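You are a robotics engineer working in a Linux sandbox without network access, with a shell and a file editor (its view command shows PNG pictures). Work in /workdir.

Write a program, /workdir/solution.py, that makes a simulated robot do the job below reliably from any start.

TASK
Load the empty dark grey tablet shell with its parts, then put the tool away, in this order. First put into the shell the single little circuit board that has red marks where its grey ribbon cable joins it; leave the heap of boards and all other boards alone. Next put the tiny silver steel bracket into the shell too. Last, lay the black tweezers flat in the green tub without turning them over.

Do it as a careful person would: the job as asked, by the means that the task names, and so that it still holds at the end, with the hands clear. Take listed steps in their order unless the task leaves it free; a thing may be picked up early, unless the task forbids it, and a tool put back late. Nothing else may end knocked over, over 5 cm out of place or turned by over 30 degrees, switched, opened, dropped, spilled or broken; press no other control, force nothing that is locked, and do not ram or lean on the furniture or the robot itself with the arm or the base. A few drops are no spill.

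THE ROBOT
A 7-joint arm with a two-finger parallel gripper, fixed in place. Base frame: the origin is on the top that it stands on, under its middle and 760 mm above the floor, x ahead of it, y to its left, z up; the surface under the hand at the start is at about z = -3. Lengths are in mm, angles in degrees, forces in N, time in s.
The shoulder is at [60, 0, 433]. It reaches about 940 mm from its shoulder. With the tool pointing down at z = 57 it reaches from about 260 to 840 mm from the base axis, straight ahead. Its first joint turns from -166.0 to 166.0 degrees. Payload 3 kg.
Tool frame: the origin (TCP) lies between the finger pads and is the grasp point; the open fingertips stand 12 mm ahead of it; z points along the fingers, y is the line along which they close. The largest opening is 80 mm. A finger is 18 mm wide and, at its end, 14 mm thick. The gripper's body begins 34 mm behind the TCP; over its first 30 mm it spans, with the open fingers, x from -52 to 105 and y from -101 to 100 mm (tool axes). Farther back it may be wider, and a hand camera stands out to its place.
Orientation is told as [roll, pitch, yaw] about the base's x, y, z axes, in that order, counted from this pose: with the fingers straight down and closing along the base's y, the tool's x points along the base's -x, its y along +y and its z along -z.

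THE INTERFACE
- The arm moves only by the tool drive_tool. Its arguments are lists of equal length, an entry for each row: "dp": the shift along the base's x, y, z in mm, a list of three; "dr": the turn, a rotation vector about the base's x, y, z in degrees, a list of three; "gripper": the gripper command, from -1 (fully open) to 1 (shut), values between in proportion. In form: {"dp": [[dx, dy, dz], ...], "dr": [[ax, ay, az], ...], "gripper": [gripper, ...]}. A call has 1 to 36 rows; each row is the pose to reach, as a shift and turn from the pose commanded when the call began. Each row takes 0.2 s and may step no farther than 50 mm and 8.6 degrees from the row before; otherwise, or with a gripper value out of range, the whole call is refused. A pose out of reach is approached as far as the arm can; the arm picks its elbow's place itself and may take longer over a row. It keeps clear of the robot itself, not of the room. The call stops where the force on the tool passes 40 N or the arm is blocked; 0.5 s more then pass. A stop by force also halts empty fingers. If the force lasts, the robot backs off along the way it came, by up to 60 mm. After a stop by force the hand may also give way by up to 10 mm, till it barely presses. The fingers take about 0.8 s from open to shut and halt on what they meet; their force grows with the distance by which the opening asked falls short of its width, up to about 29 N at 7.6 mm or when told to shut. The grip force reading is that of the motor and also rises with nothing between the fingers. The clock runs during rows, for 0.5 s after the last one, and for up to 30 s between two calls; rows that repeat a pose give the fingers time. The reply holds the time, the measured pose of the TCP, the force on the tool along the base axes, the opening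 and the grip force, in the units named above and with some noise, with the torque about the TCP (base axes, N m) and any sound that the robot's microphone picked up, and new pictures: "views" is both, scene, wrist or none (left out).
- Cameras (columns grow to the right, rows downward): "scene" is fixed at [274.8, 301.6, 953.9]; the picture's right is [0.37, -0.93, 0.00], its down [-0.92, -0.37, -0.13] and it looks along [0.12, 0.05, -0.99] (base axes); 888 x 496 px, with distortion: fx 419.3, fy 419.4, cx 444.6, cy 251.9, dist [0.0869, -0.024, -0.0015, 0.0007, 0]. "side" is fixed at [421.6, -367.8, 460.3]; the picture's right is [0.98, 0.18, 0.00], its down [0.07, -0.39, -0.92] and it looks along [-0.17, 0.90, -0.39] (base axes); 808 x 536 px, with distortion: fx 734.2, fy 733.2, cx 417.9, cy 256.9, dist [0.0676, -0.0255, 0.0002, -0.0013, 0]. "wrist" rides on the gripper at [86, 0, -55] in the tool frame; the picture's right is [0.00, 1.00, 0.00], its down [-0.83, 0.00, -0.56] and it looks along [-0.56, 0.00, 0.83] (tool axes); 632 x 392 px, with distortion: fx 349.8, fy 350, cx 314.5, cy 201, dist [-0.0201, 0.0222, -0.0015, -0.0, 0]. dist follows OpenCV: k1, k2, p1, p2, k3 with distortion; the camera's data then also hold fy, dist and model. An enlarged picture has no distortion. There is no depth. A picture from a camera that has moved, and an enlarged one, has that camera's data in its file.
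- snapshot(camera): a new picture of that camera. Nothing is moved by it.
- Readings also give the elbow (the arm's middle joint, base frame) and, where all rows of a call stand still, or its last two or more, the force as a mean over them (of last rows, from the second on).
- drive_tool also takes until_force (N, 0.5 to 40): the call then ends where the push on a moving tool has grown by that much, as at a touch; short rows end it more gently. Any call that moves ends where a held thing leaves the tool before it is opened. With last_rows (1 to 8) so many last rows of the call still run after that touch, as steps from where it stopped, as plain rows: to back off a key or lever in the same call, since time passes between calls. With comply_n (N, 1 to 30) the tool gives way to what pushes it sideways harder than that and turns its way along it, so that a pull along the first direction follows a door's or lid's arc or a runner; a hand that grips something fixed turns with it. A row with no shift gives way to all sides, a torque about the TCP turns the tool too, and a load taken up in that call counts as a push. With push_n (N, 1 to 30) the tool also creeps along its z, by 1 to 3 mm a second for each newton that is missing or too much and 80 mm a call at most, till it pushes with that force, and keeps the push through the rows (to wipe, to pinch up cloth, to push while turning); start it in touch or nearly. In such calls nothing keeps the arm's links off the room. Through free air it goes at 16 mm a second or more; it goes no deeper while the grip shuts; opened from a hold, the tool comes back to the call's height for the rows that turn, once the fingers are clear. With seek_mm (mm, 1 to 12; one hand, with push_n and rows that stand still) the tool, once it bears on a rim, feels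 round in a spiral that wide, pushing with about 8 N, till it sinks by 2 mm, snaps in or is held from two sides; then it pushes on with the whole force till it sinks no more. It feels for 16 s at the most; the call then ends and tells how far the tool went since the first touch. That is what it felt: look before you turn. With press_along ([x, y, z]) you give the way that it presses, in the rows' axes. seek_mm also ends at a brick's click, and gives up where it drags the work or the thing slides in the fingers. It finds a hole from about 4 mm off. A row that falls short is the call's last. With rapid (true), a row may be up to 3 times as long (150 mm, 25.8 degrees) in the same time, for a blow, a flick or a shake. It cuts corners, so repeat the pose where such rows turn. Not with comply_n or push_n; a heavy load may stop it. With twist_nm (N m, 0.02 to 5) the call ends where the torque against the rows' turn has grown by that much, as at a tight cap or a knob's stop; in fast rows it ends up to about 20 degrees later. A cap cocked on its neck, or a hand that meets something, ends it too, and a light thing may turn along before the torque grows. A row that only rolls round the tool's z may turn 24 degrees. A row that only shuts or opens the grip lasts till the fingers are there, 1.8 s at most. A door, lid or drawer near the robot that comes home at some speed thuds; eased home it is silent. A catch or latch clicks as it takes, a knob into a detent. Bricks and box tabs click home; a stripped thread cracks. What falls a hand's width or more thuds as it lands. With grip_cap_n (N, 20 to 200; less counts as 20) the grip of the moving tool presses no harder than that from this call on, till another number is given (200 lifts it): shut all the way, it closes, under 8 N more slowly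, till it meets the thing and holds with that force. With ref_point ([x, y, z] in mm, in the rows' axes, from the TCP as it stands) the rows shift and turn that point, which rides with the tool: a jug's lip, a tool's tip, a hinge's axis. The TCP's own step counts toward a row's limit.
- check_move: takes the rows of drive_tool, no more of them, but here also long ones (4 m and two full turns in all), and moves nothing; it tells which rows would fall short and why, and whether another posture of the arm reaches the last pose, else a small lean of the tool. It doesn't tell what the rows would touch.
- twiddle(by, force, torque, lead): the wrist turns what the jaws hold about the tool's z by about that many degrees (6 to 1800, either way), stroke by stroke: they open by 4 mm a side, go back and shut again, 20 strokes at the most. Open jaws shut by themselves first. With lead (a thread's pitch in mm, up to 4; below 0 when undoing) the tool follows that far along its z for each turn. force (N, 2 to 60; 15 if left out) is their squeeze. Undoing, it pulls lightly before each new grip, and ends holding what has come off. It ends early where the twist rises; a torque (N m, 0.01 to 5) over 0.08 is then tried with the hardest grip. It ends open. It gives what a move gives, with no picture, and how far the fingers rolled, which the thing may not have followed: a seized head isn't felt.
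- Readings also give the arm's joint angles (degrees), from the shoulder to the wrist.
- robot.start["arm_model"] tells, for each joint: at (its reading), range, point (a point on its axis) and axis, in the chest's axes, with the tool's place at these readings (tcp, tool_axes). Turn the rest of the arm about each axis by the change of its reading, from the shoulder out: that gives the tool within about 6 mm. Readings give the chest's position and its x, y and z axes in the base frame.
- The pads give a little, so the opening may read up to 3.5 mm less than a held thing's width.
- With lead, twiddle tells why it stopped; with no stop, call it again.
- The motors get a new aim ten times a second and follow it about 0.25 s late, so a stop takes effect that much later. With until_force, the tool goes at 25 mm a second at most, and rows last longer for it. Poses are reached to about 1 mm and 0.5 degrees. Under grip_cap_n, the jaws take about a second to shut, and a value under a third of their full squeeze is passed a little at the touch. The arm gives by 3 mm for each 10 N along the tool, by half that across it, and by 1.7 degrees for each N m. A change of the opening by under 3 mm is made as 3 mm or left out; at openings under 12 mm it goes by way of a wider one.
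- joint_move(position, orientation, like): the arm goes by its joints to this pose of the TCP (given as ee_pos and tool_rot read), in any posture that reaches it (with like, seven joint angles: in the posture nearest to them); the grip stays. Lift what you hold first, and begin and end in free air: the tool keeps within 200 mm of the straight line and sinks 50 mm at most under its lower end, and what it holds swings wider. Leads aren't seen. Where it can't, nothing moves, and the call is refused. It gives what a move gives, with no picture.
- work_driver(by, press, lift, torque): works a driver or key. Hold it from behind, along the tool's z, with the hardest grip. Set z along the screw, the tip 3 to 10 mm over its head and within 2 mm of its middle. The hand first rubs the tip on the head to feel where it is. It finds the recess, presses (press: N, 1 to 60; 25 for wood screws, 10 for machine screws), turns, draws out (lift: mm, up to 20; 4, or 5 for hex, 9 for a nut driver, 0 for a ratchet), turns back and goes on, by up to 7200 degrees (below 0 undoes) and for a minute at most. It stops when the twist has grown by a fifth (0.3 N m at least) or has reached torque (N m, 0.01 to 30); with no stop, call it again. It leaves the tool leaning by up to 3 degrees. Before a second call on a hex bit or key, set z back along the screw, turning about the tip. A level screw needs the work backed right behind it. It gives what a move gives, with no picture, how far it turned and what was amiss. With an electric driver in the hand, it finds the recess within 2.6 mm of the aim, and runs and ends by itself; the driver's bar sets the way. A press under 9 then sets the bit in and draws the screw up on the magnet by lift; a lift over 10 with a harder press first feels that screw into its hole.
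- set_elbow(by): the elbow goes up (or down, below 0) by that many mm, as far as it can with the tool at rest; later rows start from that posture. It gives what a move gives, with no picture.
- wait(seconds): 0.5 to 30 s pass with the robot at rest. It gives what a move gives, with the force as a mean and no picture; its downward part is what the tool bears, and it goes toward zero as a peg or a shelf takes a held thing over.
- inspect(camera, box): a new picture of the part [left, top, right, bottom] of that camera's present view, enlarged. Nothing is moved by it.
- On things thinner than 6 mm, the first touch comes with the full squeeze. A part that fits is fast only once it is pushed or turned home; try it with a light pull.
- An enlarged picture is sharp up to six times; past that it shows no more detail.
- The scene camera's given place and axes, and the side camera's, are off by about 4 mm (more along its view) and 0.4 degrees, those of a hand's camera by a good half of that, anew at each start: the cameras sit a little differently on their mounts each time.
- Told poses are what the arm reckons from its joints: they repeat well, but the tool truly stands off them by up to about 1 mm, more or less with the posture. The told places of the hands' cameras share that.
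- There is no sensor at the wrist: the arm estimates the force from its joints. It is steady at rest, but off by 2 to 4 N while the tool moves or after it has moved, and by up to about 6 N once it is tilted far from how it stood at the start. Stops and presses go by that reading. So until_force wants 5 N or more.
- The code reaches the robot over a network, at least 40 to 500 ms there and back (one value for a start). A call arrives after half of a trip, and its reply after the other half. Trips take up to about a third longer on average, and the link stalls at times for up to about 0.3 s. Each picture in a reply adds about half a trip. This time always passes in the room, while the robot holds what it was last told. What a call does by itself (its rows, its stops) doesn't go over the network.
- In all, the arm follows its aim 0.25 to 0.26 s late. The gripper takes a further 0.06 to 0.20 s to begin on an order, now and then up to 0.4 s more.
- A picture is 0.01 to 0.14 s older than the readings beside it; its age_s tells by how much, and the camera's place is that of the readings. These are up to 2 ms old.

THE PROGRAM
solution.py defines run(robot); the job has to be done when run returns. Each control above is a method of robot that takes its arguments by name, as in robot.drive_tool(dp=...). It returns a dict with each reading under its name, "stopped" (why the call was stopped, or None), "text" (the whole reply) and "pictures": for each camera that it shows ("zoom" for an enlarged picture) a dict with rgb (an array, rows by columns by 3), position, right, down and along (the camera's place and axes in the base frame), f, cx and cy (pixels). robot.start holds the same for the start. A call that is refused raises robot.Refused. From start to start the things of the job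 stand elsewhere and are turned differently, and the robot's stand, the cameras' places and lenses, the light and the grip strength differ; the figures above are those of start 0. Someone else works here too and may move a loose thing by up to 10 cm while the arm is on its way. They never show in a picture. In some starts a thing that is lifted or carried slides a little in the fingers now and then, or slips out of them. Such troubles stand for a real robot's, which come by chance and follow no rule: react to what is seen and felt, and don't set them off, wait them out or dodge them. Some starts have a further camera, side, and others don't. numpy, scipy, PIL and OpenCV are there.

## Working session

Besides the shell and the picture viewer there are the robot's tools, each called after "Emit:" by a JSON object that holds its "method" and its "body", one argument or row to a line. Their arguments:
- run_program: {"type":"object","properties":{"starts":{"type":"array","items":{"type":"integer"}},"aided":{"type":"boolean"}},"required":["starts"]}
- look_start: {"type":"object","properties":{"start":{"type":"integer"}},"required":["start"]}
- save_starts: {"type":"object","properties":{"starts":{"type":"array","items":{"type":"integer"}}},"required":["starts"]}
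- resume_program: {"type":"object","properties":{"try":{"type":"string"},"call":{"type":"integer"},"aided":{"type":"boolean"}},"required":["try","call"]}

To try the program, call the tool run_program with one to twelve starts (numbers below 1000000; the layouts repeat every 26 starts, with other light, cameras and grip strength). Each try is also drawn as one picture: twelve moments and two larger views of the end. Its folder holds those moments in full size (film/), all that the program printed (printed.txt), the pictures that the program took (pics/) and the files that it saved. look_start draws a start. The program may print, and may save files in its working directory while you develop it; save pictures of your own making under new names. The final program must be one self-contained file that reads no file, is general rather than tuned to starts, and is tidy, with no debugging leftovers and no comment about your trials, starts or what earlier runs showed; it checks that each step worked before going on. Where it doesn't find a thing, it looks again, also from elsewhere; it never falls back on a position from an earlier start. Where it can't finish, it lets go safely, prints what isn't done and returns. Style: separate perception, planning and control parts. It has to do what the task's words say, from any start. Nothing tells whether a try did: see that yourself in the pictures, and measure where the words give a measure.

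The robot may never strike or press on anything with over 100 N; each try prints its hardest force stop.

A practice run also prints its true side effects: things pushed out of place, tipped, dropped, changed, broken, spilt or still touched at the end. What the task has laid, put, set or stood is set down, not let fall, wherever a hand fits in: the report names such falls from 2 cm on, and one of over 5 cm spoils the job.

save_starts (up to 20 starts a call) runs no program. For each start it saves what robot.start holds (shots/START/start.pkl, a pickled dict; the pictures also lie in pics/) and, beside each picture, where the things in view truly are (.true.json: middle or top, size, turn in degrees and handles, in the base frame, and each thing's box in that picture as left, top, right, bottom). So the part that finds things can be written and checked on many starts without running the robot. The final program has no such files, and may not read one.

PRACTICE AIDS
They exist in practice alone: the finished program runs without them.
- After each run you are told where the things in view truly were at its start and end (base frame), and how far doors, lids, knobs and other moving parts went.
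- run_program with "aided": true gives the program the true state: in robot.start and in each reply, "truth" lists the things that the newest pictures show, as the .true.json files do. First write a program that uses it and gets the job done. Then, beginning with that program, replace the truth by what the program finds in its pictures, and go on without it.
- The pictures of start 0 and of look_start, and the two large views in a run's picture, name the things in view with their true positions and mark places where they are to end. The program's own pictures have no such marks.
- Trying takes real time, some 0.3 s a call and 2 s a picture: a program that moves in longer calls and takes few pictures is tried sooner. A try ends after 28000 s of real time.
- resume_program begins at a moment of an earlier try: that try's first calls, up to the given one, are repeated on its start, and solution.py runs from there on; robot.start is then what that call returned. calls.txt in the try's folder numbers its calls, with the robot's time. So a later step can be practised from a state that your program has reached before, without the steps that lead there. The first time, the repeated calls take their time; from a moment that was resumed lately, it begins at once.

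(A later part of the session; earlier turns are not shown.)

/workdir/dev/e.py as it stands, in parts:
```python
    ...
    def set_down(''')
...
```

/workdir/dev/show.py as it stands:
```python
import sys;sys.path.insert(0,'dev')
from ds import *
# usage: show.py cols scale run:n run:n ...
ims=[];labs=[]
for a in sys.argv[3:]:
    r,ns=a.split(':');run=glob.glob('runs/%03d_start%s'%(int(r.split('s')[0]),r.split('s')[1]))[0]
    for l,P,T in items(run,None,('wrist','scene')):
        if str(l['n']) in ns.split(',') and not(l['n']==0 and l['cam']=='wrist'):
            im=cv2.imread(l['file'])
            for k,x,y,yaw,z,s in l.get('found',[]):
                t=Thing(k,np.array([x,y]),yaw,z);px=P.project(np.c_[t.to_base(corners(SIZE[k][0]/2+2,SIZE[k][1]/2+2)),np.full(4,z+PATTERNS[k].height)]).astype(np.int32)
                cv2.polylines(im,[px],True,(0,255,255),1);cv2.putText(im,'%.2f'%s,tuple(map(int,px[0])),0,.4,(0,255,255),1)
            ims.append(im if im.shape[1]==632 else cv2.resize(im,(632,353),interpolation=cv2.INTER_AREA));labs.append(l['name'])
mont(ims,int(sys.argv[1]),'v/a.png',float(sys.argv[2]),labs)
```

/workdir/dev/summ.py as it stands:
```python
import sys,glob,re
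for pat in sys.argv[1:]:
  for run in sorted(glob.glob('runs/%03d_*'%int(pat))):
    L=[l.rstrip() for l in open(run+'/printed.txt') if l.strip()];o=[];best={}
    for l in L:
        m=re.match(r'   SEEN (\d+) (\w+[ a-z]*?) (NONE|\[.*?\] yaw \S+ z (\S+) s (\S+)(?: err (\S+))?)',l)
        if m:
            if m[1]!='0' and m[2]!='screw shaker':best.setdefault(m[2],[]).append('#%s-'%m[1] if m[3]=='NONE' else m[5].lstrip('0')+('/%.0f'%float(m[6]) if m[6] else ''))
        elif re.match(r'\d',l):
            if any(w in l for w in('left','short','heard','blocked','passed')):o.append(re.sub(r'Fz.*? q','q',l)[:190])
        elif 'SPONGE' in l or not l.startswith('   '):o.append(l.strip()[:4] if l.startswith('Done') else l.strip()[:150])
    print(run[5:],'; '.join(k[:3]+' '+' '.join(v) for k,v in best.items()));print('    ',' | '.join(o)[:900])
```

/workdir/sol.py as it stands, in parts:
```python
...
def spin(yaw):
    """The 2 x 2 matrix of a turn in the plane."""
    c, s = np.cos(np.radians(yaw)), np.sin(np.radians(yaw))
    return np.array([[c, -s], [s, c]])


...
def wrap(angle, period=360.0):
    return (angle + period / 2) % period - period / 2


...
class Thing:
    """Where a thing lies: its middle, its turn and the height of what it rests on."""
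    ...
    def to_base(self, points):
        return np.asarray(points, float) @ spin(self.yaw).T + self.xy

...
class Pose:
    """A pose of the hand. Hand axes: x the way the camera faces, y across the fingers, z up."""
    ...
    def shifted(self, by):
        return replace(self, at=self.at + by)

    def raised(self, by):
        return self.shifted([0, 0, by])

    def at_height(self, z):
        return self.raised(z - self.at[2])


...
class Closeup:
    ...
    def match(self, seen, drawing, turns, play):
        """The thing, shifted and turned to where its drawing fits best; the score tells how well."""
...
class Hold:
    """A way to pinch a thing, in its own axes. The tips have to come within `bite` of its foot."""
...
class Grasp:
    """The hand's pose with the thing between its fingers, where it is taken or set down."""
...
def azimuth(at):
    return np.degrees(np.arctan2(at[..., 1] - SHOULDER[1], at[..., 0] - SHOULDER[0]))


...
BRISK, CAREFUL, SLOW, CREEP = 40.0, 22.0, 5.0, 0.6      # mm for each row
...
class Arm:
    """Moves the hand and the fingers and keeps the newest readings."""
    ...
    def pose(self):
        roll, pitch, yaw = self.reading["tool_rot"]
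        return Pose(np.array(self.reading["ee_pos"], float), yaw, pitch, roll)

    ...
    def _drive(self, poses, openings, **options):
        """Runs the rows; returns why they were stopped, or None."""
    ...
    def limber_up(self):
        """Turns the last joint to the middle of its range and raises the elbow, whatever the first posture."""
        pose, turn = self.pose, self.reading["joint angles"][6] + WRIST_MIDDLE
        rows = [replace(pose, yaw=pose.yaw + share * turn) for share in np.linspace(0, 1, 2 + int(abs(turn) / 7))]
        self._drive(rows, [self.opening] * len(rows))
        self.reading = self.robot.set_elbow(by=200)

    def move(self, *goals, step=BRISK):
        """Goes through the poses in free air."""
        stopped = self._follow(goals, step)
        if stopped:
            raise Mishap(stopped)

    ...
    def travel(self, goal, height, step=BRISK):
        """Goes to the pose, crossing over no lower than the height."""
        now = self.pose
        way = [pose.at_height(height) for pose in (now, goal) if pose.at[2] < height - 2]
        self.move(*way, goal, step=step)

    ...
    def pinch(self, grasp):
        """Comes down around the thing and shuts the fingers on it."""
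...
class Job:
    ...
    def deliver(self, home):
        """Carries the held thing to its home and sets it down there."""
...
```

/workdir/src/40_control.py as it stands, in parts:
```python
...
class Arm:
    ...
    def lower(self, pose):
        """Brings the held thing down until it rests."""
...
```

Emit:
{"method": "run_program", "body": {
  "starts": [7,10,1,9,12,15],
  "aided": true
}}

```text
start 7: the program ran to its end; ended at 213 s after 85 calls; force stops 0; side effects: none; picture: runs/015_start7/film.png
truly, at the start (base frame, mm): returned board middle [170.0, 720.0, 34.0], turned 0.0 degrees; tablet shell middle [173.0, 486.0, 5.0], turned -2.0 degrees; steel bracket middle [151.0, 685.0, 34.0], turned -14.0 degrees; tweezers middle [480.0, 513.0, 4.0], turned 162.0 degrees; green pass tub inside top [330.0, 500.0, 2.0], turned 180.0 degrees; charging board middle [-136.0, 447.0, 10.0], turned 116.0 degrees; charging board middle [-137.0, 423.0, 3.0], turned 112.0 degrees; face-down charging board middle [-188.0, 441.0, 8.0], turned 90.0 degrees; face-down charging board middle [-177.0, 423.0, 2.0], turned 97.0 degrees; face-down charging board middle [-153.0, 444.0, 5.0], turned 109.0 degrees; charging board middle [-156.0, 476.0, 14.0], turned 105.0 degrees; charging board middle [-177.0, 457.0, 7.0], turned 96.0 degrees; charging board middle [-180.0, 477.0, 14.0], turned 87.0 degrees; charging board middle [-125.0, 486.0, 15.0], turned 120.0 degrees; charging board middle [-114.0, 451.0, 3.0], turned 126.0 degrees; charging board middle [-105.0, 477.0, 13.0], turned 128.0 degrees
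truly, at the end (base frame, mm): returned board middle [152.0, 512.0, 5.0], turned -61.0 degrees; tablet shell middle [173.0, 486.0, 5.0], turned -2.0 degrees; steel bracket middle [150.0, 448.0, 5.0], turned -62.0 degrees; tweezers middle [329.0, 496.0, 6.0], turned 90.0 degrees; green pass tub inside top [330.0, 500.0, 2.0], turned 180.0 degrees; green pass tub middle [330.0, 500.0, 18.0], turned 180.0 degrees; tweezer leg middle [332.0, 495.0, 6.0], turned to -0.0 degrees (shut 0.0, open 3.0); ribbon cable middle [205.0, 414.0, 6.0], turned to -4.9 degrees (shut 0.0, open 120.0); ribbon cable middle [174.0, 472.0, 4.0], turned to 0.5 degrees (shut 0.0, open 120.0); foam sheet middle [118.0, 429.0, 0.0], its own corners [[214.0, 582.0, 1.0], [27.0, 561.0, 1.0], [21.0, 276.0, -2.0], [208.0, 297.0, -2.0]], 100% lying open; emergency stop middle [615.0, 469.0, 86.0], slid to 0.0 (shut 0.0, open 6.0); sponge middle [170.0, 700.0, 16.0]; screw shaker middle [535.0, 710.0, 15.0], turned -160.0 degrees; strap snap middle [19.0, 598.0, 11.0], turned 44.0 degrees; wrist strap middle [-8.0, 572.0, 11.0], its own corners [[14.0, 595.0, 1.0], [17.0, 593.0, 1.0], [16.0, 593.0, 22.0], [14.0, 595.0, 22.0]], 17% lying open; belt speed dial middle [685.0, 411.0, 65.0], turned to 0.0 degrees (shut 0.0, open 90.0)
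truly, parts that move: ribbon cable turns from 0 (shut) to 120 (open) degrees: 4.4 at the start, 4.4 to 4.4 on the way, 4.4 at the end; ribbon cable turns from 0 (shut) to 120 (open) degrees: 8.2 at the start, 8.2 to 8.9 on the way, 8.9 at the end; ribbon cable turns from 0 (shut) to 120 (open) degrees: -8.6 at the start, -8.6 to -8.6 on the way, -8.6 at the end; ribbon cable turns from 0 (shut) to 120 (open) degrees: -0.2 at the start, -0.2 to -0.2 on the way, -0.2 at the end; ribbon cable turns from 0 (shut) to 120 (open) degrees: 3.9 at the start, 3.9 to 3.9 on the way, 3.9 at the end; ribbon cable turns from 0 (shut) to 120 (open) degrees: 9 at the start, 9 to 9 on the way, 9 at the end; ribbon cable turns from 0 (shut) to 120 (open) degrees: 3.2 at the start, 3.2 to 3.2 on the way, 3.2 at the end; ribbon cable turns from 0 (shut) to 120 (open) degrees: 9.2 at the start, 9.2 to 9.2 on the way, 9.2 at the end

start 10: the program ran to its end; ended at 137 s after 44 calls; force stops 0; side effects: none; picture: runs/015_start10/film.png
truly, at the start (base frame, mm): returned board middle [417.0, 601.0, 34.0], turned -45.0 degrees; tablet shell middle [258.0, 431.0, 5.0], turned 137.0 degrees; steel bracket middle [393.0, 560.0, 34.0], turned -180.0 degrees; tweezers middle [559.0, 470.0, 4.0], turned 87.0 degrees; green pass tub inside top [375.0, 332.0, 2.0], turned 135.0 degrees; emergency stop middle [554.0, 109.0, 86.0], slid to 0.0 (shut 0.0, open 6.0); belt speed dial middle [563.0, 18.0, 65.0], turned to 0.0 degrees (shut 0.0, open 90.0); belt stop button middle [617.0, 55.0, 62.0], slid to -0.0 (shut 0.0, open 4.0); belt mains switch middle [607.0, -25.0, 65.0], turned to 90.0 degrees (shut 0.0, open 90.0); belt start button middle [652.0, 20.0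, 62.0], slid to -0.0 (shut 0.0, open 4.0); green pass tub middle [375.0, 332.0, 18.0], turned 135.0 degrees; ribbon cable middle [388.0, -73.0, 3.0], turned to -0.6 degrees (shut 0.0, open 120.0); ribbon cable middle [435.0, -120.0, 3.0], turned to 0.6 degrees (shut 0.0, open 120.0); blue test tub middle [407.0, -124.0, 18.0], turned -135.0 degrees; ribbon cable middle [356.0, -106.0, 3.0], turned to -0.6 degrees (shut 0.0, open 120.0); screw shaker middle [668.0, 336.0, 15.0], turned 155.0 degrees
truly, at the end (base frame, mm): returned board middle [349.0, 519.0, 7.0], turned -48.0 degrees; tablet shell middle [258.0, 431.0, 5.0], turned 137.0 degrees; steel bracket middle [391.0, 558.0, 34.0], turned 180.0 degrees; tweezers middle [559.0, 470.0, 4.0], turned 87.0 degrees; green pass tub inside top [375.0, 332.0, 2.0], turned 135.0 degrees; belt speed dial middle [563.0, 18.0, 65.0], turned to 0.0 degrees (shut 0.0, open 90.0); emergency stop middle [554.0, 109.0, 86.0], slid to 0.0 (shut 0.0, open 6.0); belt mains switch middle [607.0, -25.0, 65.0], turned to 90.0 degrees (shut 0.0, open 90.0); belt stop button middle [617.0, 55.0, 62.0], slid to -0.0 (shut 0.0, open 4.0); belt start button middle [652.0, 20.0, 62.0], slid to -0.0 (shut 0.0, open 4.0); ribbon cable middle [388.0, -73.0, 3.0], turned to -0.6 degrees (shut 0.0, open 120.0); ribbon cable middle [435.0, -120.0, 3.0], turned to 0.6 degrees (shut 0.0, open 120.0); blue test tub middle [407.0, -124.0, 18.0], turned -135.0 degrees; tester power switch middle [712.0, -115.0, 60.0], turned to 0.0 degrees (shut 0.0, open 90.0); ribbon cable middle [356.0, -106.0, 3.0], turned to -0.6 degrees (shut 0.0, open 120.0); ribbon cable middle [403.0, -152.0, 3.0], turned to 0.6 degrees (shut 0.0, open 120.0)
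truly, parts that move: emergency stop slides from 0 (shut) to 6 (open) mm: 0 at the start, 0 to 0 on the way, 0 at the end; belt speed dial turns from 0 (shut) to 90 (open) degrees: 0 at the start, 0 to 0 on the way, 0 at the end; belt stop button slides from 0 (shut) to 4 (open) mm: -0 at the start, -0 to -0 on the way, -0 at the end; belt mains switch turns from 0 (shut) to 90 (open) degrees: 90 at the start, 90 to 90 on the way, 90 at the end; belt start button slides from 0 (shut) to 4 (open) mm: -0 at the start, -0 to -0 on the way, -0 at the end; ribbon cable turns from 0 (shut) to 120 (open) degrees: -0.6 at the start, -0.6 to -0.6 on the way, -0.6 at the end; ribbon cable turns from 0 (shut) to 120 (open) degrees: 0.6 at the start, 0.6 to 0.6 on the way, 0.6 at the end; ribbon cable turns from 0 (shut) to 120 (open) degrees: -0.6 at the start, -0.6 to -0.6 on the way, -0.6 at the end

start 1: the program ran to its end; ended at 249 s after 103 calls; force stops 0; side effects: none; picture: runs/015_start1/film.png
truly, at the start (base frame, mm): returned board middle [-20.0, -780.0, 34.0], turned 90.0 degrees; tablet shell middle [274.0, -829.0, 6.0], turned -88.0 degrees; steel bracket middle [29.0, -784.0, 34.0], turned 61.0 degrees; tweezers middle [137.0, -482.0, 4.0], turned 157.0 degrees; green pass tub inside top [200.0, -620.0, 2.0], turned -90.0 degrees; screw shaker middle [-10.0, -415.0, 15.0], turned -70.0 degrees; ribbon cable middle [-20.0, -669.0, 21.0], turned to 8.2 degrees (shut 0.0, open 120.0)
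truly, at the end (base frame, mm): returned board middle [311.0, -799.0, 5.0], turned -168.0 degrees; tablet shell middle [272.0, -831.0, 5.0], turned -86.0 degrees; steel bracket middle [238.0, -783.0, 5.0], turned 4.0 degrees; tweezers middle [199.0, -621.0, 6.0], turned 180.0 degrees; green pass tub inside top [200.0, -620.0, 2.0], turned -90.0 degrees; green pass tub middle [200.0, -620.0, 18.0], turned -90.0 degrees; tweezer leg middle [201.0, -618.0, 6.0], turned to -0.0 degrees (shut 0.0, open 3.0); ribbon cable middle [266.0, -809.0, 4.0], turned to 0.6 degrees (shut 0.0, open 120.0); ribbon cable middle [201.0, -823.0, 4.0], turned to -0.6 degrees (shut 0.0, open 120.0); emergency stop middle [231.0, -335.0, 86.0], slid to 0.0 (shut 0.0, open 6.0); sponge middle [-3.0, -764.0, 16.0]; foam sheet middle [271.0, -833.0, 0.0], its own corners [[118.0, -736.0, 1.0], [139.0, -923.0, 1.0], [424.0, -929.0, -2.0], [403.0, -742.0, -2.0]], 100% lying open; screw shaker middle [-10.0, -415.0, 15.0], turned -70.0 degrees; belt speed dial middle [289.0, -265.0, 65.0], turned to 0.0 degrees (shut 0.0, open 90.0); belt stop button middle [225.0, -253.0, 62.0], slid to -0.0 (shut 0.0, open 4.0); strap snap middle [102.0, -931.0, 11.0], turned 134.0 degrees
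truly, parts that move: ribbon cable turns from 0 (shut) to 120 (open) degrees: 8.2 at the start, 8.2 to 8.2 on the way, 8.2 at the end; ribbon cable turns from 0 (shut) to 120 (open) degrees: 4.4 at the start, 4.4 to 4.5 on the way, 4.4 at the end; ribbon cable turns from 0 (shut) to 120 (open) degrees: 8.2 at the start, 8.2 to 9.2 on the way, 9.2 at the end; ribbon cable turns from 0 (shut) to 120 (open) degrees: -8.6 at the start, -8.6 to -8.6 on the way, -8.6 at the end; ribbon cable turns from 0 (shut) to 120 (open) degrees: -4.4 at the start, -4.4 to -1.4 on the way, -1.4 at the end; ribbon cable turns from 0 (shut) to 120 (open) degrees: 9.6 at the start, 9.6 to 9.6 on the way, 9.6 at the end; ribbon cable turns from 0 (shut) to 120 (open) degrees: 10.4 at the start, 10.4 to 10.4 on the way, 10.4 at the end; ribbon cable turns from 0 (shut) to 120 (open) degrees: 10 at the start, 10 to 10 on the way, 10 at the end

start 9: the program ran to its end; ended at 209 s after 84 calls; force stops 0; side effects: none; picture: runs/015_start9/film.png
truly, at the start (base frame, mm): returned board middle [270.0, 720.0, 34.0], turned 0.0 degrees; tablet shell middle [273.0, 498.0, 5.0], turned 17.0 degrees; steel bracket middle [270.0, 665.0, 34.0], turned 180.0 degrees; tweezers middle [464.0, 695.0, 4.0], turned 112.0 degrees; green pass tub inside top [430.0, 500.0, 2.0], turned -180.0 degrees; strap snap middle [119.0, 598.0, 11.0], turned 44.0 degrees; wrist strap middle [91.0, 572.0, 11.0], its own corners [[114.0, 595.0, 1.0], [116.0, 593.0, 1.0], [116.0, 593.0, 22.0], [113.0, 595.0, 22.0]], 17% lying open; foam sheet middle [217.0, 429.0, 0.0], its own corners [[314.0, 582.0, 1.0], [127.0, 561.0, 1.0], [121.0, 276.0, -2.0], [308.0, 297.0, -2.0]], 100% lying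 open; charging board middle [17.0, 481.0, 1.0], turned 142.0 degrees; charging board middle [-12.0, 531.0, 17.0], turned 133.0 degrees; charging board middle [7.0, 522.0, 2.0], turned 125.0 degrees; charging board middle [-5.0, 477.0, 13.0], turned 128.0 degrees; charging board middle [-20.0, 506.0, 19.0], turned 126.0 degrees; charging board middle [-8.0, 522.0, 9.0], turned 129.0 degrees; charging board middle [-4.0, 493.0, 5.0], turned 132.0 degrees; charging board middle [-16.0, 499.0, 11.0], turned 122.0 degrees
truly, at the end (base frame, mm): returned board middle [261.0, 537.0, 5.0], turned -53.0 degrees; tablet shell middle [273.0, 499.0, 5.0], turned 17.0 degrees; steel bracket middle [270.0, 465.0, 5.0], turned 126.0 degrees; tweezers middle [428.0, 498.0, 6.0], turned 90.0 degrees; green pass tub inside top [430.0, 500.0, 2.0], turned -180.0 degrees; green pass tub middle [430.0, 500.0, 18.0], turned -180.0 degrees; tweezer leg middle [431.0, 496.0, 6.0], turned to -0.0 degrees (shut 0.0, open 3.0); ribbon cable middle [328.0, 447.0, 4.0], turned to -0.6 degrees (shut 0.0, open 120.0); ribbon cable middle [289.0, 500.0, 4.0], turned to 0.6 degrees (shut 0.0, open 120.0); foam sheet middle [217.0, 429.0, 0.0], its own corners [[314.0, 582.0, 1.0], [127.0, 561.0, 1.0], [121.0, 276.0, -2.0], [308.0, 297.0, -2.0]], 100% lying open; emergency stop middle [715.0, 469.0, 86.0], slid to 0.0 (shut 0.0, open 6.0); sponge middle [270.0, 700.0, 16.0]; screw shaker middle [635.0, 710.0, 15.0], turned -160.0 degrees; strap snap middle [119.0, 598.0, 11.0], turned 44.0 degrees; wrist strap middle [91.0, 572.0, 11.0], its own corners [[114.0, 595.0, 1.0], [116.0, 593.0, 1.0], [116.0, 593.0, 22.0], [113.0, 595.0, 22.0]], 17% lying open; belt speed dial middle [785.0, 411.0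, 65.0], turned to 0.0 degrees (shut 0.0, open 90.0)
truly, parts that move: ribbon cable turns from 0 (shut) to 120 (open) degrees: 4.4 at the start, 4.4 to 4.4 on the way, 4.4 at the end; ribbon cable turns from 0 (shut) to 120 (open) degrees: 8.2 at the start, 8.2 to 8.9 on the way, 8.9 at the end; tweezer leg turns from 0 (shut) to 3 (open) degrees: -0 at the start, -0 to 2.8 on the way, -0 at the end; ribbon cable turns from 0 (shut) to 120 (open) degrees: -8.6 at the start, -8.6 to -8.6 on the way, -8.6 at the end; ribbon cable turns from 0 (shut) to 120 (open) degrees: 4.3 at the start, 3.8 to 4.3 on the way, 3.8 at the end; ribbon cable turns from 0 (shut) to 120 (open) degrees: 8.9 at the start, 8.9 to 8.9 on the way, 8.9 at the end; ribbon cable turns from 0 (shut) to 120 (open) degrees: 3.4 at the start, 3.4 to 3.4 on the way, 3.4 at the end; ribbon cable turns from 0 (shut) to 120 (open) degrees: 9.3 at the start, 9.3 to 9.3 on the way, 9.3 at the end

start 12: the program ran to its end; ended at 230 s after 86 calls; force stops 0; side effects: none; picture: runs/015_start12/film.png
truly, at the start (base frame, mm): returned board middle [-20.0, -730.0, 34.0], turned 90.0 degrees; tablet shell middle [274.0, -779.0, 6.0], turned -88.0 degrees; steel bracket middle [38.0, -710.0, 34.0], turned 173.0 degrees; tweezers middle [137.0, -410.0, 4.0], turned 105.0 degrees; green pass tub inside top [200.0, -570.0, 2.0], turned -90.0 degrees; emergency stop middle [231.0, -285.0, 86.0], slid to 0.0 (shut 0.0, open 6.0); tweezer leg middle [140.0, -411.0, 4.0], turned to -0.0 degrees (shut 0.0, open 3.0); belt stop button middle [225.0, -203.0, 62.0], slid to -0.0 (shut 0.0, open 4.0); belt speed dial middle [289.0, -215.0, 65.0], turned to 0.0 degrees (shut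 0.0, open 90.0); green pass tub middle [200.0, -570.0, 18.0], turned -90.0 degrees; belt start button middle [225.0, -153.0, 62.0], slid to -0.0 (shut 0.0, open 4.0); belt mains switch middle [289.0, -153.0, 65.0], turned to 90.0 degrees (shut 0.0, open 90.0); screw shaker middle [-10.0, -365.0, 15.0], turned -70.0 degrees; ribbon cable middle [477.0, -274.0, 3.0], turned to -0.6 degrees (shut 0.0, open 120.0); ribbon cable middle [-20.0, -619.0, 21.0], turned to 8.2 degrees (shut 0.0, open 120.0); ribbon cable middle [477.0, -208.0, 3.0], turned to 0.6 degrees (shut 0.0, open 120.0)
truly, at the end (base frame, mm): returned board middle [240.0, -759.0, 5.0], turned -28.0 degrees; tablet shell middle [275.0, -781.0, 5.0], turned -88.0 degrees; steel bracket middle [302.0, -743.0, 5.0], turned -179.0 degrees; tweezers middle [199.0, -570.0, 6.0], turned -180.0 degrees; green pass tub inside top [200.0, -570.0, 2.0], turned -90.0 degrees; green pass tub middle [200.0, -570.0, 18.0], turned -90.0 degrees; tweezer leg middle [201.0, -567.0, 6.0], turned to -0.0 degrees (shut 0.0, open 3.0); emergency stop middle [231.0, -285.0, 86.0], slid to 0.0 (shut 0.0, open 6.0); sponge middle [0.0, -730.0, 16.0]; ribbon cable middle [280.0, -781.0, 4.0], turned to 0.6 degrees (shut 0.0, open 120.0); foam sheet middle [271.0, -783.0, 0.0], its own corners [[118.0, -686.0, 1.0], [139.0, -873.0, 1.0], [424.0, -879.0, -2.0], [403.0, -692.0, -2.0]], 100% lying open; screw shaker middle [-10.0, -365.0, 15.0], turned -70.0 degrees; ribbon cable middle [338.0, -813.0, 5.0], turned to -2.6 degrees (shut 0.0, open 120.0); belt speed dial middle [289.0, -215.0, 65.0], turned to 0.0 degrees (shut 0.0, open 90.0); belt stop button middle [225.0, -203.0, 62.0], slid to -0.0 (shut 0.0, open 4.0);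 strap snap middle [102.0, -881.0, 11.0], turned 134.0 degrees
truly, parts that move: emergency stop slides from 0 (shut) to 6 (open) mm: 0 at the start, 0 to 0 on the way, 0 at the end; tweezer leg turns from 0 (shut) to 3 (open) degrees: -0 at the start, -0 to 2.8 on the way, -0 at the end; belt stop button slides from 0 (shut) to 4 (open) mm: -0 at the start, -0 to -0 on the way, -0 at the end; belt speed dial turns from 0 (shut) to 90 (open) degrees: 0 at the start, 0 to 0 on the way, 0 at the end; belt start button slides from 0 (shut) to 4 (open) mm: -0 at the start, -0 to -0 on the way, -0 at the end; belt mains switch turns from 0 (shut) to 90 (open) degrees: 90 at the start, 90 to 90 on the way, 90 at the end; ribbon cable turns from 0 (shut) to 120 (open) degrees: -0.6 at the start, -0.6 to -0.6 on the way, -0.6 at the end; ribbon cable turns from 0 (shut) to 120 (open) degrees: 8.2 at the start, 8.2 to 8.9 on the way, 8.9 at the end

start 15: the program ran to its end; ended at 208 s after 84 calls; force stops 0; side effects: none; picture: runs/015_start15/film.png
truly, at the start (base frame, mm): returned board middle [270.0, 720.0, 34.0], turned 0.0 degrees; tablet shell middle [256.0, 495.0, 5.0], turned 19.0 degrees; steel bracket middle [246.0, 702.0, 34.0], turned -90.0 degrees; tweezers middle [632.0, 568.0, 4.0], turned 8.0 degrees; green pass tub inside top [430.0, 500.0, 2.0], turned -180.0 degrees; wrist strap middle [91.0, 572.0, 11.0], its own corners [[114.0, 595.0, 1.0], [116.0, 593.0, 1.0], [116.0, 593.0, 22.0], [113.0, 595.0, 22.0]], 17% lying open; charging board middle [-12.0, 531.0, 17.0], turned 133.0 degrees; charging board middle [-20.0, 506.0, 19.0], turned 126.0 degrees; charging board middle [-32.0, 524.0, 20.0], turned 113.0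 degrees; strap snap middle [119.0, 598.0, 11.0], turned 44.0 degrees; charging board middle [-8.0, 522.0, 9.0], turned 129.0 degrees; charging board middle [-5.0, 477.0, 13.0], turned 128.0 degrees; charging board middle [7.0, 522.0, 2.0], turned 125.0 degrees; charging board middle [-16.0, 499.0, 11.0], turned 122.0 degrees; charging board middle [-25.0, 486.0, 15.0], turned 120.0 degrees; charging board middle [-6.0, 549.0, 3.0], turned 135.0 degrees
truly, at the end (base frame, mm): returned board middle [242.0, 535.0, 5.0], turned -51.0 degrees; tablet shell middle [255.0, 496.0, 5.0], turned 19.0 degrees; steel bracket middle [242.0, 467.0, 5.0], turned -82.0 degrees; tweezers middle [432.0, 502.0, 6.0], turned -89.0 degrees; green pass tub inside top [430.0, 500.0, 2.0], turned 180.0 degrees; green pass tub middle [430.0, 500.0, 18.0], turned 180.0 degrees; tweezer leg middle [429.0, 504.0, 6.0], turned to -0.0 degrees (shut 0.0, open 3.0); ribbon cable middle [312.0, 447.0, 4.0], turned to -0.6 degrees (shut 0.0, open 120.0); ribbon cable middle [270.0, 499.0, 4.0], turned to 0.6 degrees (shut 0.0, open 120.0); foam sheet middle [217.0, 429.0, 0.0], its own corners [[314.0, 582.0, 1.0], [127.0, 561.0, 1.0], [121.0, 276.0, -2.0], [308.0, 297.0, -2.0]], 100% lying open; emergency stop middle [715.0, 469.0, 86.0], slid to 0.0 (shut 0.0, open 6.0); sponge middle [270.0, 701.0, 16.0]; tiny screw middle [611.0, 736.0, 17.0], turned -39.0 degrees; screw shaker middle [635.0, 710.0, 15.0], turned -160.0 degrees; tiny screw middle [616.0, 738.0, 17.0], turned 158.0 degrees; tiny screw middle [622.0, 734.0, 17.0], turned -172.0 degrees
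truly, parts that move: ribbon cable turns from 0 (shut) to 120 (open) degrees: 4.4 at the start, 4.4 to 4.4 on the way, 4.4 at the end; ribbon cable turns from 0 (shut) to 120 (open) degrees: 8.2 at the start, 8.2 to 9.1 on the way, 9.1 at the end; ribbon cable turns from 0 (shut) to 120 (open) degrees: -8.6 at the start, -8.6 to -8.6 on the way, -8.6 at the end; ribbon cable turns from 0 (shut) to 120 (open) degrees: 8.8 at the start, 8.8 to 8.8 on the way, 8.8 at the end; ribbon cable turns from 0 (shut) to 120 (open) degrees: 3.8 at the start, 3.8 to 3.8 on the way, 3.8 at the end; ribbon cable turns from 0 (shut) to 120 (open) degrees: 4 at the start, 4 to 4 on the way, 4 at the end; ribbon cable turns from 0 (shut) to 120 (open) degrees: 14.1 at the start, 14.1 to 14.1 on the way, 14.1 at the end; ribbon cable turns from 0 (shut) to 120 (open) degrees: 6.1 at the start, 6.1 to 6.1 on the way, 6.1 at the end
```

```bash
cd /workdir && python3 dev/summ.py 15; head -12 runs/015_start7/printed.txt | grep -v SEEN | cut -c1-150
```

```text
015_start1 she .76/4 .74/4 .75/4 .74/4 .74/3 .66/3; spo .54/2 .60/2 #46- .64/33 #73-; boa 1.22/2 1.22/1 1.12/2 1.19/1 1.21/1 1.26/2 1.23/2; bra 1.01/2 1.04/1 .76/0 .86/1 .86/2 .80/1; tub .74/1 .77/1; twe .90/2 .69/4 1.04/1 1.05/2
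     16 deliver.carry board 52.6 [-7.0, -781.2, 84.4] [1, 30, 3] q 42 -75 stopped in row 6: the held thing left the tool; the commande | Another attempt for the board: it slipped | SPONGE [  -3. -764.   16.] | Done | CPU 70
015_start10 she .70/2 .60/2 #26-; spo .59/2 .54/3 .58/3 .54/4 #32- #34- .69/3 #38- #40- #42-; boa 1.17/1 1.20/1 #24- #26- #28- #30- #32- #34- #36- #38- #40- #42-; bra .71/1 .83/2 .98/2 .84/1
     16 deliver.carry board 52.9 [343.1, 538.6, 55.5] [0, 15, 161] q 106 -59 stopped in row 14: the held thing left the tool; the command | Another attempt for the board: it slipped | Stopping: the board can't be found. | Not done: the board is not in the shell. | Not done: the bracket is not in the shell. | Not done: the tweezers is not in the tub. | CPU 48
015_start12 she .79/3 .75/2 .67/5 .68/4 .74/1; spo .57/3 #29- .63/4 #56-; boa 1.25/1 1.20/1 1.17/1 1.23/1 1.20/2; bra 1.03/1 1.05/1 .98/1 1.00/1 1.02/1; tub .73/3 .72/3; twe .90/3 .70/3 1.04/2 1.05/3
     Done | CPU 59
015_start15 she .82/2 .80/2 .82/2 .80/2; spo .56/2 .50/3 .64/2 #54-; boa 1.23/1 1.21/1 1.10/1 1.23/1 1.19/2; bra 1.06/1 1.06/0 .81/1 1.02/2 1.03/0; tub .87/2 .87/2; twe .94/3 .69/3 1.07/3 1.05/4
     Done | CPU 56
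015_start7 tub .59/2 .58/2 #32- .58/2 .84/3 .84/3; she .69/5 .65/4 .64/4 .64/4; spo .57/3 .52/5 .59/4 #55-; boa 1.23/0 1.21/1 1.05/1 1.22/1 1.15/0; bra 1.05/1 1.05/2 1.02/1 1.00/1 1.04/1; twe .89/2 .62/4 1.09/3 1.06/2
     Done | CPU 60
015_start9 tub .83/3 .83/3 .82/2 .83/3 .89/2 .89/2; she .81/4 .79/4 .80/4 .80/4; spo .54/1 .49/2 .60/2 #54-; boa 1.21/1 1.22/1 1.12/2 1.21/1 1.15/1; bra .82/1 .93/2 .71/1 .74/1 .81/2 .87/1; twe .93/1 .81/2 1.10/3 1.06/2
     Done | CPU 58
0 start 0.0 [-146.9, 375.4, 250.2] [0, 0, 0] Fz 0.0 w 80.0 0.1 q 145 -195  
1 limber_up None 15.0 [-147.3, 375.9, 250.2] [0, 0, -150] Fz 0.6 w 80.0 0.1 q 148 -59  
2 limber_up None 16.5 [-147.2, 375.7, 250.1] [0, 0, -150] Fz 0.4 w 80.0 0.1 q 151 -81  
3 locate.view.travel shell 22.4 [134.1, 438.4, 220.1] [0, 0, 44] Fz 0.3 w 80.0 0.1 q 148 46  
```

```bash
cd /workdir && python3 dev/show.py 2 1 15s10:22,24,26,28; grep -A8 "^15 \|^14 " runs/015_start10/printed.txt | cut -c1-170 | head -20; grep -B8 -A6 "^16 " runs/015_start1/printed.txt | cut -c1-170
```

```text
14 take.pinch.work_fingers board 46.0 [415.7, 603.2, 41.4] [0, 0, 136] Fz 4.0 w 43.0 26.7 q 80 -63  
   TRUTH board [417. 601.] yaw -45 z 39.0 s 1.00 by 1
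   TRUTH bracket [391. 559.] yaw -180 z 32.0 s 0.00 by 3
15 take board 47.6 [415.6, 602.8, 48.9] [0, 0, 136] Fz 0.6 w 43.0 26.3 q 81 -63  
   PLAN plan_release (-2, 0) 180 6 [226.  399.5  15. ] -153 0.0 0.0 cost 4.1 board [227.7 400.4] yaw 27 z 3.0 s 0.00
   TRUTH board [349. 519.] yaw -49 z -1.0 s 164.00 by 107
16 deliver.carry board 52.9 [343.1, 538.6, 55.5] [0, 15, 161] Fz 0.8 w 0.0 19.8 q 106 -59 stopped in row 14: the held thing left the tool; the command 
Another attempt for the board: it slipped
17 take_stock.still_holds board 54.9 [343.6, 539.0, 55.9] [0, 15, 161] Fz 1.0 w 0.0 20.0 q 106 -59  
18 take_stock.unhand.work_fingers board 59.9 [343.6, 539.0, 55.7] [0, 15, 160] Fz 1.0 w 54.0 0.2 q 106 -59  
19 take_stock.unhand board 62.0 [343.5, 539.2, 71.0] [0, 15, 161] Fz 0.5 w 54.0 0.1 q 107 -60  
20 take_stock.unhand board 63.4 [343.5, 539.0, 106.2] [0, 15, 161] Fz 0.5 w 54.0 0.1 q 110 -62  
12 take.pinch.work_fingers board 44.4 [-6.7, -780.1, 48.9] [-4, 16, 0] Fz -1.0 w 28.3 0.1 q 49 -79  
   TRUTH board [ -20. -780.] yaw 90 z 29.0 s 10.00 by 0
13 take.pinch.feel board 45.8 [-6.6, -781.0, 44.5] [-4, 16, 0] Fz 3.8 w 28.4 0.3 q 48 -78  
14 take.pinch.work_fingers board 47.6 [-6.3, -781.0, 44.9] [-4, 16, 0] Fz 3.9 w 24.2 36.6 q 48 -78  
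   TRUTH board [ -20. -780.] yaw 89 z 37.0 s 6.00 by 1
15 take board 48.6 [-6.6, -780.4, 51.7] [-4, 16, 0] Fz 0.4 w 24.2 36.8 q 50 -78  
   PLAN plan_release (0, -15.5) 270 5.0 [ 309.1 -783.3   17.8] 101 28.0 0.0 cost 10.0 board [ 312.4 -799.3] yaw -169 z 3.0 s 0.00
   TRUTH board [ -24. -783.] yaw 97 z 32.0 s 0.00 by 8
16 deliver.carry board 52.6 [-7.0, -781.2, 84.4] [1, 30, 3] Fz 1.0 w 14.4 0.0 q 42 -75 stopped in row 6: the held thing left the tool; the commande 
Another attempt for the board: it slipped
17 take_stock.still_holds board 54.2 [-6.9, -781.2, 84.3] [1, 30, 3] Fz 0.4 w 0.0 25.1 q 41 -75  
18 take_stock.unhand.work_fingers board 58.0 [-6.9, -781.2, 84.2] [1, 30, 3] Fz 0.2 w 36.4 0.1 q 41 -75  
19 take_stock.unhand board 59.8 [-7.0, -781.3, 99.8] [1, 30, 3] Fz -1.4 w 36.4 0.0 q 45 -75  
20 take_stock.unhand board 60.8 [-7.1, -781.1, 134.5] [1, 30, 3] Fz 1.5 w 36.4 0.0 q 51 -76  
21 locate.view.travel shell 65.2 [222.7, -776.0, 218.2] [-1, -1, -44] Fz 1.0 w 79.6 0.1 q 54 -33  
```

View /workdir/v/a.png

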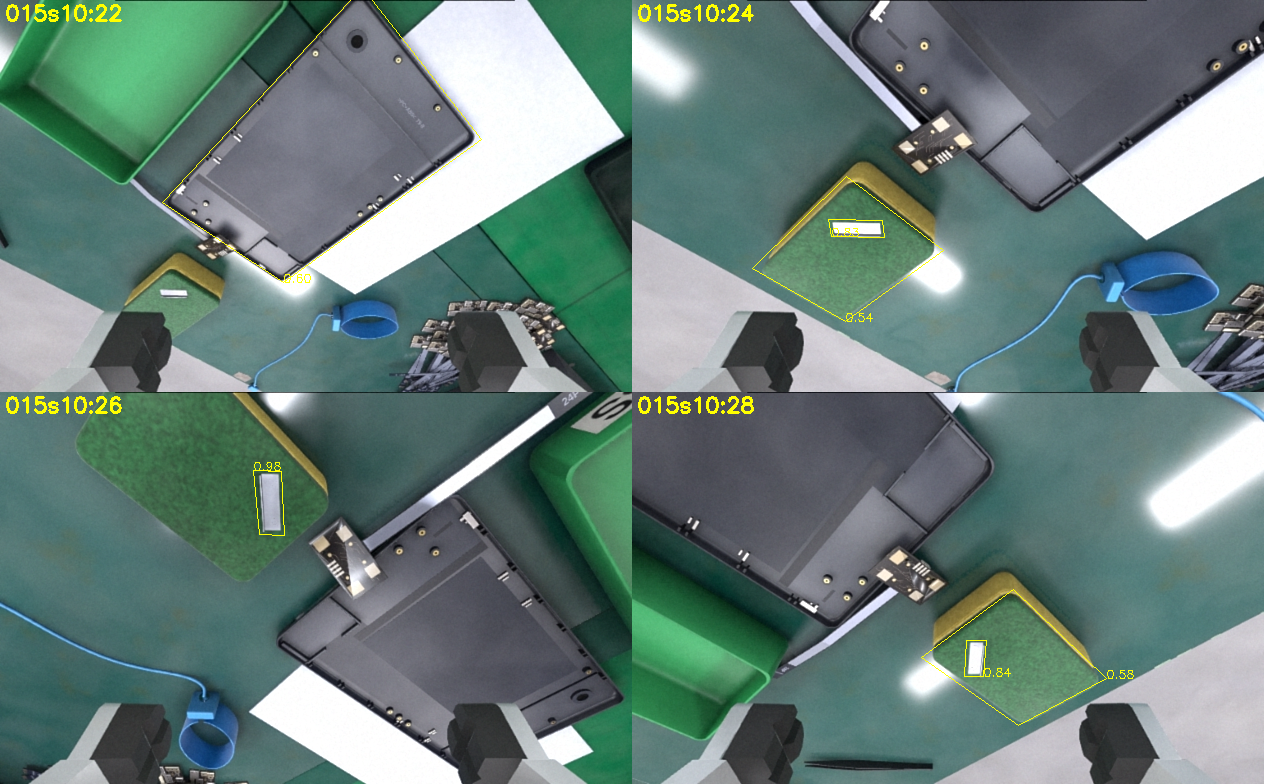

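```bash
cd /workdir && cat > dev/slides.py <<'E'
import sys,glob,re
for pat in sys.argv[1:]:
  for run in sorted(glob.glob('runs/%03d_*'%int(pat))):
    T={};o=[];last=None
    for l in open(run+'/printed.txt'):
        m=re.match(r'   TRUTH (\w+) \[.*\] yaw \S+ z (\S+) s (\S+)',l)
        if m:T[m[1]]=(float(m[2]),float(m[3]))
        m=re.match(r'\d+ (take|deliver.set_down.lower.feel) (\w+) (\S+) \[\S+ \S+ (\S+)\].* w (\S+)',l)
        if m and m[2] in T and (m[1],m[2])!=last:
            last=(m[1],m[2]);o.append((' | '+m[2][:3]+' ' if m[1]=='take' else ' > ')+'%.0f/%.0f° w%s'%(T[m[2]][0]-float(m[4])+12,T[m[2]][1],m[5]))
    print(run[5:],''.join(o))
E
python3 dev/slides.py 11 14 15
```

```text
011_start0  | boa 3/2° w43.2 > 4/2° w43.2 | bra 1/4° w25.2 > 1/3° w25.2
011_start4  | boa 4/2° w43.2 > 4/3° w43.2
014_start0  | boa 2/1° w42.9 > 2/0° w42.9 | bra 1/2° w25.2 > 1/1° w25.2 | twe -0/1° w1.2 > -0/1° w1.2
014_start10  | boa 2/1° w43.0 > -5/12° w42.8 | bra 1/1° w25.2 > 0/1° w25.0
014_start4  | boa 2/0° w43.2 > 2/1° w43.2 | bra 2/0° w25.4 > 2/0° w25.4 | twe -1/1° w1.4 > -0/1° w1.4
014_start5  | boa 2/1° w42.7 > 2/0° w42.7 | bra 1/3° w25.0 > 1/3° w25.0 | twe -2/1° w1.0 > -2/2° w0.7
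014_start6  | boa 2/0° w42.8 > 2/0° w42.8 | bra 1/3° w25.2 > 0/3° w25.2 | twe -1/1° w1.4 > -0/1° w1.4
014_start7 
015_start1  | boa -3/6° w24.2 > -4/3° w23.8 | bra -1/1° w25.1 > -1/0° w25.1 | twe -1/1° w1.1 > -2/1° w1.1
015_start10  | boa 2/1° w43.0
015_start12  | boa 2/0° w42.8 > -2/3° w42.7 | bra 2/2° w25.1 > 1/9° w25.1 | twe 1/1° w1.1 > 1/1° w1.1
015_start15  | boa 2/0° w42.9 > 2/0° w42.9 | bra 0/3° w25.1 > 0/3° w25.1 | twe -2/1° w1.5 > -2/1° w1.5
015_start7  | boa 2/1° w42.8 > 1/1° w42.8 | bra 2/0° w25.2 > 1/1° w25.2 | twe -1/1° w1.2 > -0/1° w1.2
015_start9  | boa 2/0° w42.8 > -1/2° w42.8 | bra 1/0° w25.2 > -1/1° w24.8 | twe -3/8° w1.2 > -4/1° w1.2
```

```bash
cd /workdir && cat > dev/x1.py <<'E'

def run(robot):
    arm=Arm(robot);arm.limber_up()
    def tr():
        r=robot.snapshot(camera='wrist');return {t['name']:t for t in r['truth']}.get('tweezers')
    t=[t for t in robot.start['truth'] if t['name']=='tweezers'][0];print(t);home=np.array(t['centre'][:2])
    for h,x,v in ((17,-10,0),(17,-10,15),(40,-10,0),(40,-10,15),(40,-10,15),(17,20,15),(40,20,15),(40,-40,15),(40,-10,25),(60,-10,15),(40,-10,15),(40,5,15)):
        b=Thing(TWEEZERS,np.array(t['centre'][:2]),t['yaw']+180)
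        p=Pose(np.r_[b.to_base([x,0]),12],45+azimuth(b.xy)+wrap(b.yaw-45-azimuth(b.xy),180));g=Grasp(b,Hold((x,0),0,4,8,5,0),p,0)
        arm.travel(p.raised(60),72);arm.pinch(g);w=arm.width
        try:
            arm.move(arm.pose.raised(h),step=SLOW)
            q=arm.pose;d=np.r_[spin(q.yaw)[:,1],0];d*=np.sign(d[:2]@(home-b.xy)+1e-3)
            arm._drive([q.shifted(d*v*i) for i in range(1,6)],[0,14,14,14,14])
        except Mishap as e:print(e)
        arm.opening=80;arm.move(arm.pose.at_height(110));t=tr();print(h,x,v,'w',w,t['centre'],t['yaw'],t.get('tilt'))
    print(' '*3000)
E
cat sol.py dev/x1.py > solution.py
```

```text
(no output)
```

Emit:
{"method": "run_program", "body": {
  "starts": [21],
  "aided": true
}}

```text
start 21: the program ran to its end; ended at 265 s after 122 calls; force stops 0; side effects: tweezers was dropped, not set down; tweezers was let fall 5 cm into its place; picture: runs/016_start21/film.png
truly, at the start (base frame, mm): returned board middle [417.0, 601.0, 34.0], turned -45.0 degrees; tablet shell middle [219.0, 467.0, 5.0], turned -49.0 degrees; steel bracket middle [372.0, 590.0, 34.0], turned -5.0 degrees; tweezers middle [536.0, 434.0, 4.0], turned 60.0 degrees; green pass tub inside top [375.0, 332.0, 2.0], turned 135.0 degrees; green pass tub middle [375.0, 332.0, 18.0], turned 135.0 degrees; foam sheet middle [174.0, 432.0, 0.0], its own corners [[351.0, 472.0, 1.0], [203.0, 590.0, 1.0], [-2.0, 393.0, -2.0], [145.0, 275.0, -2.0]], 100% lying open; ribbon cable middle [449.0, 569.0, 31.0], turned to 4.4 degrees (shut 0.0, open 120.0); ribbon cable middle [495.0, 523.0, 21.0], turned to 8.2 degrees (shut 0.0, open 120.0); tweezer leg middle [537.0, 431.0, 4.0], turned to -0.0 degrees (shut 0.0, open 3.0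); sponge middle [403.0, 587.0, 16.0]; strap snap middle [224.0, 622.0, 11.0], turned -1.0 degrees; wrist strap middle [186.0, 622.0, 11.0], its own corners [[219.0, 624.0, 1.0], [218.0, 620.0, 1.0], [218.0, 620.0, 22.0], [218.0, 624.0, 22.0]], 17% lying open; emergency stop middle [554.0, 109.0, 86.0], slid to 0.0 (shut 0.0, open 6.0); screw shaker middle [668.0, 336.0, 15.0], turned 155.0 degrees; earth cord middle [279.0, 700.0, 2.0]
truly, at the end (base frame, mm): returned board middle [417.0, 601.0, 34.0], turned -45.0 degrees; tablet shell middle [219.0, 467.0, 5.0], turned -49.0 degrees; steel bracket middle [372.0, 590.0, 34.0], turned -5.0 degrees; tweezers middle [553.0, 423.0, 4.0], turned 64.0 degrees; green pass tub inside top [375.0, 332.0, 2.0], turned 135.0 degrees; tiny screw middle [665.0, 374.0, 17.0], turned 176.0 degrees; tweezer leg middle [552.0, 422.0, 1.0], turned to -0.0 degrees (shut 0.0, open 3.0); tiny screw middle [670.0, 372.0, 17.0], turned -84.0 degrees; tiny screw middle [671.0, 364.0, 17.0], turned 33.0 degrees; tiny screw middle [675.0, 369.0, 17.0], turned 113.0 degrees; tiny screw middle [680.0, 373.0, 17.0], turned -99.0 degrees; tiny screw middle [676.0, 362.0, 17.0], turned 143.0 degrees; tiny screw middle [680.0, 367.0, 17.0], turned -95.0 degrees; tiny screw middle [685.0, 371.0, 17.0], turned -160.0 degrees; tiny screw middle [682.0, 359.0, 17.0], turned 77.0 degrees; tiny screw middle [680.0, 354.0, 17.0], turned 119.0 degrees
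truly, parts that move: ribbon cable turns from 0 (shut) to 120 (open) degrees: 4.4 at the start, 4.4 to 4.7 on the way, 4.7 at the end; ribbon cable turns from 0 (shut) to 120 (open) degrees: 8.2 at the start, 8.2 to 10.3 on the way, 10.3 at the end; tweezer leg turns from 0 (shut) to 3 (open) degrees: -0 at the start, -0 to 2.8 on the way, -0 at the end; emergency stop slides from 0 (shut) to 6 (open) mm: 0 at the start, 0 to 0 on the way, 0 at the end; belt stop button slides from 0 (shut) to 4 (open) mm: -0 at the start, -0 to -0 on the way, -0 at the end; belt speed dial turns from 0 (shut) to 90 (open) degrees: 0 at the start, 0 to 0 on the way, 0 at the end; belt start button slides from 0 (shut) to 4 (open) mm: -0 at the start, -0 to -0 on the way, -0 at the end; ribbon cable turns from 0 (shut) to 120 (open) degrees: 8.2 at the start, 8.2 to 10.3 on the way, 10.3 at the end
```

```bash
cd /workdir && cut -c1-460 runs/016_start21/printed.txt | grep -v "^ *$" | sed 's/\.0//g'
```

```text
{'name': 'tweezers', 'centre': [536, 434, 4], 'size': [120, 5, 8], 'yaw': 60, 'tilt': 1, 'foot_top_z': [-1, 9]}
17 -10 0 w 1 [541, 431, 4] 61 90
17 -10 15 w 6.5 [521, 442, 4] 61 90
40 -10 0 w 6.1 [521, 441, 4] 61 90
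40 -10 15 w 6.5 [539, 430, 4] 60 90
40 -10 15 w 6.5 [515, 443, 4] 60 90
17 20 15 w 7.1 [535, 432, 4] 61 90
40 20 15 w 7.5 [516, 443, 4] 64 90
40 -40 15 w 6.1 [532, 435, 4] 64 90
40 -10 25 w 6.5 [567, 417, 4] 64 90
60 -10 15 w 6.5 [552, 424, 4] 64 90
40 -10 15 w 6.5 [531, 434, 4] 64 90
40 5 15 w 7.1 [553, 423, 4] 64 90
```

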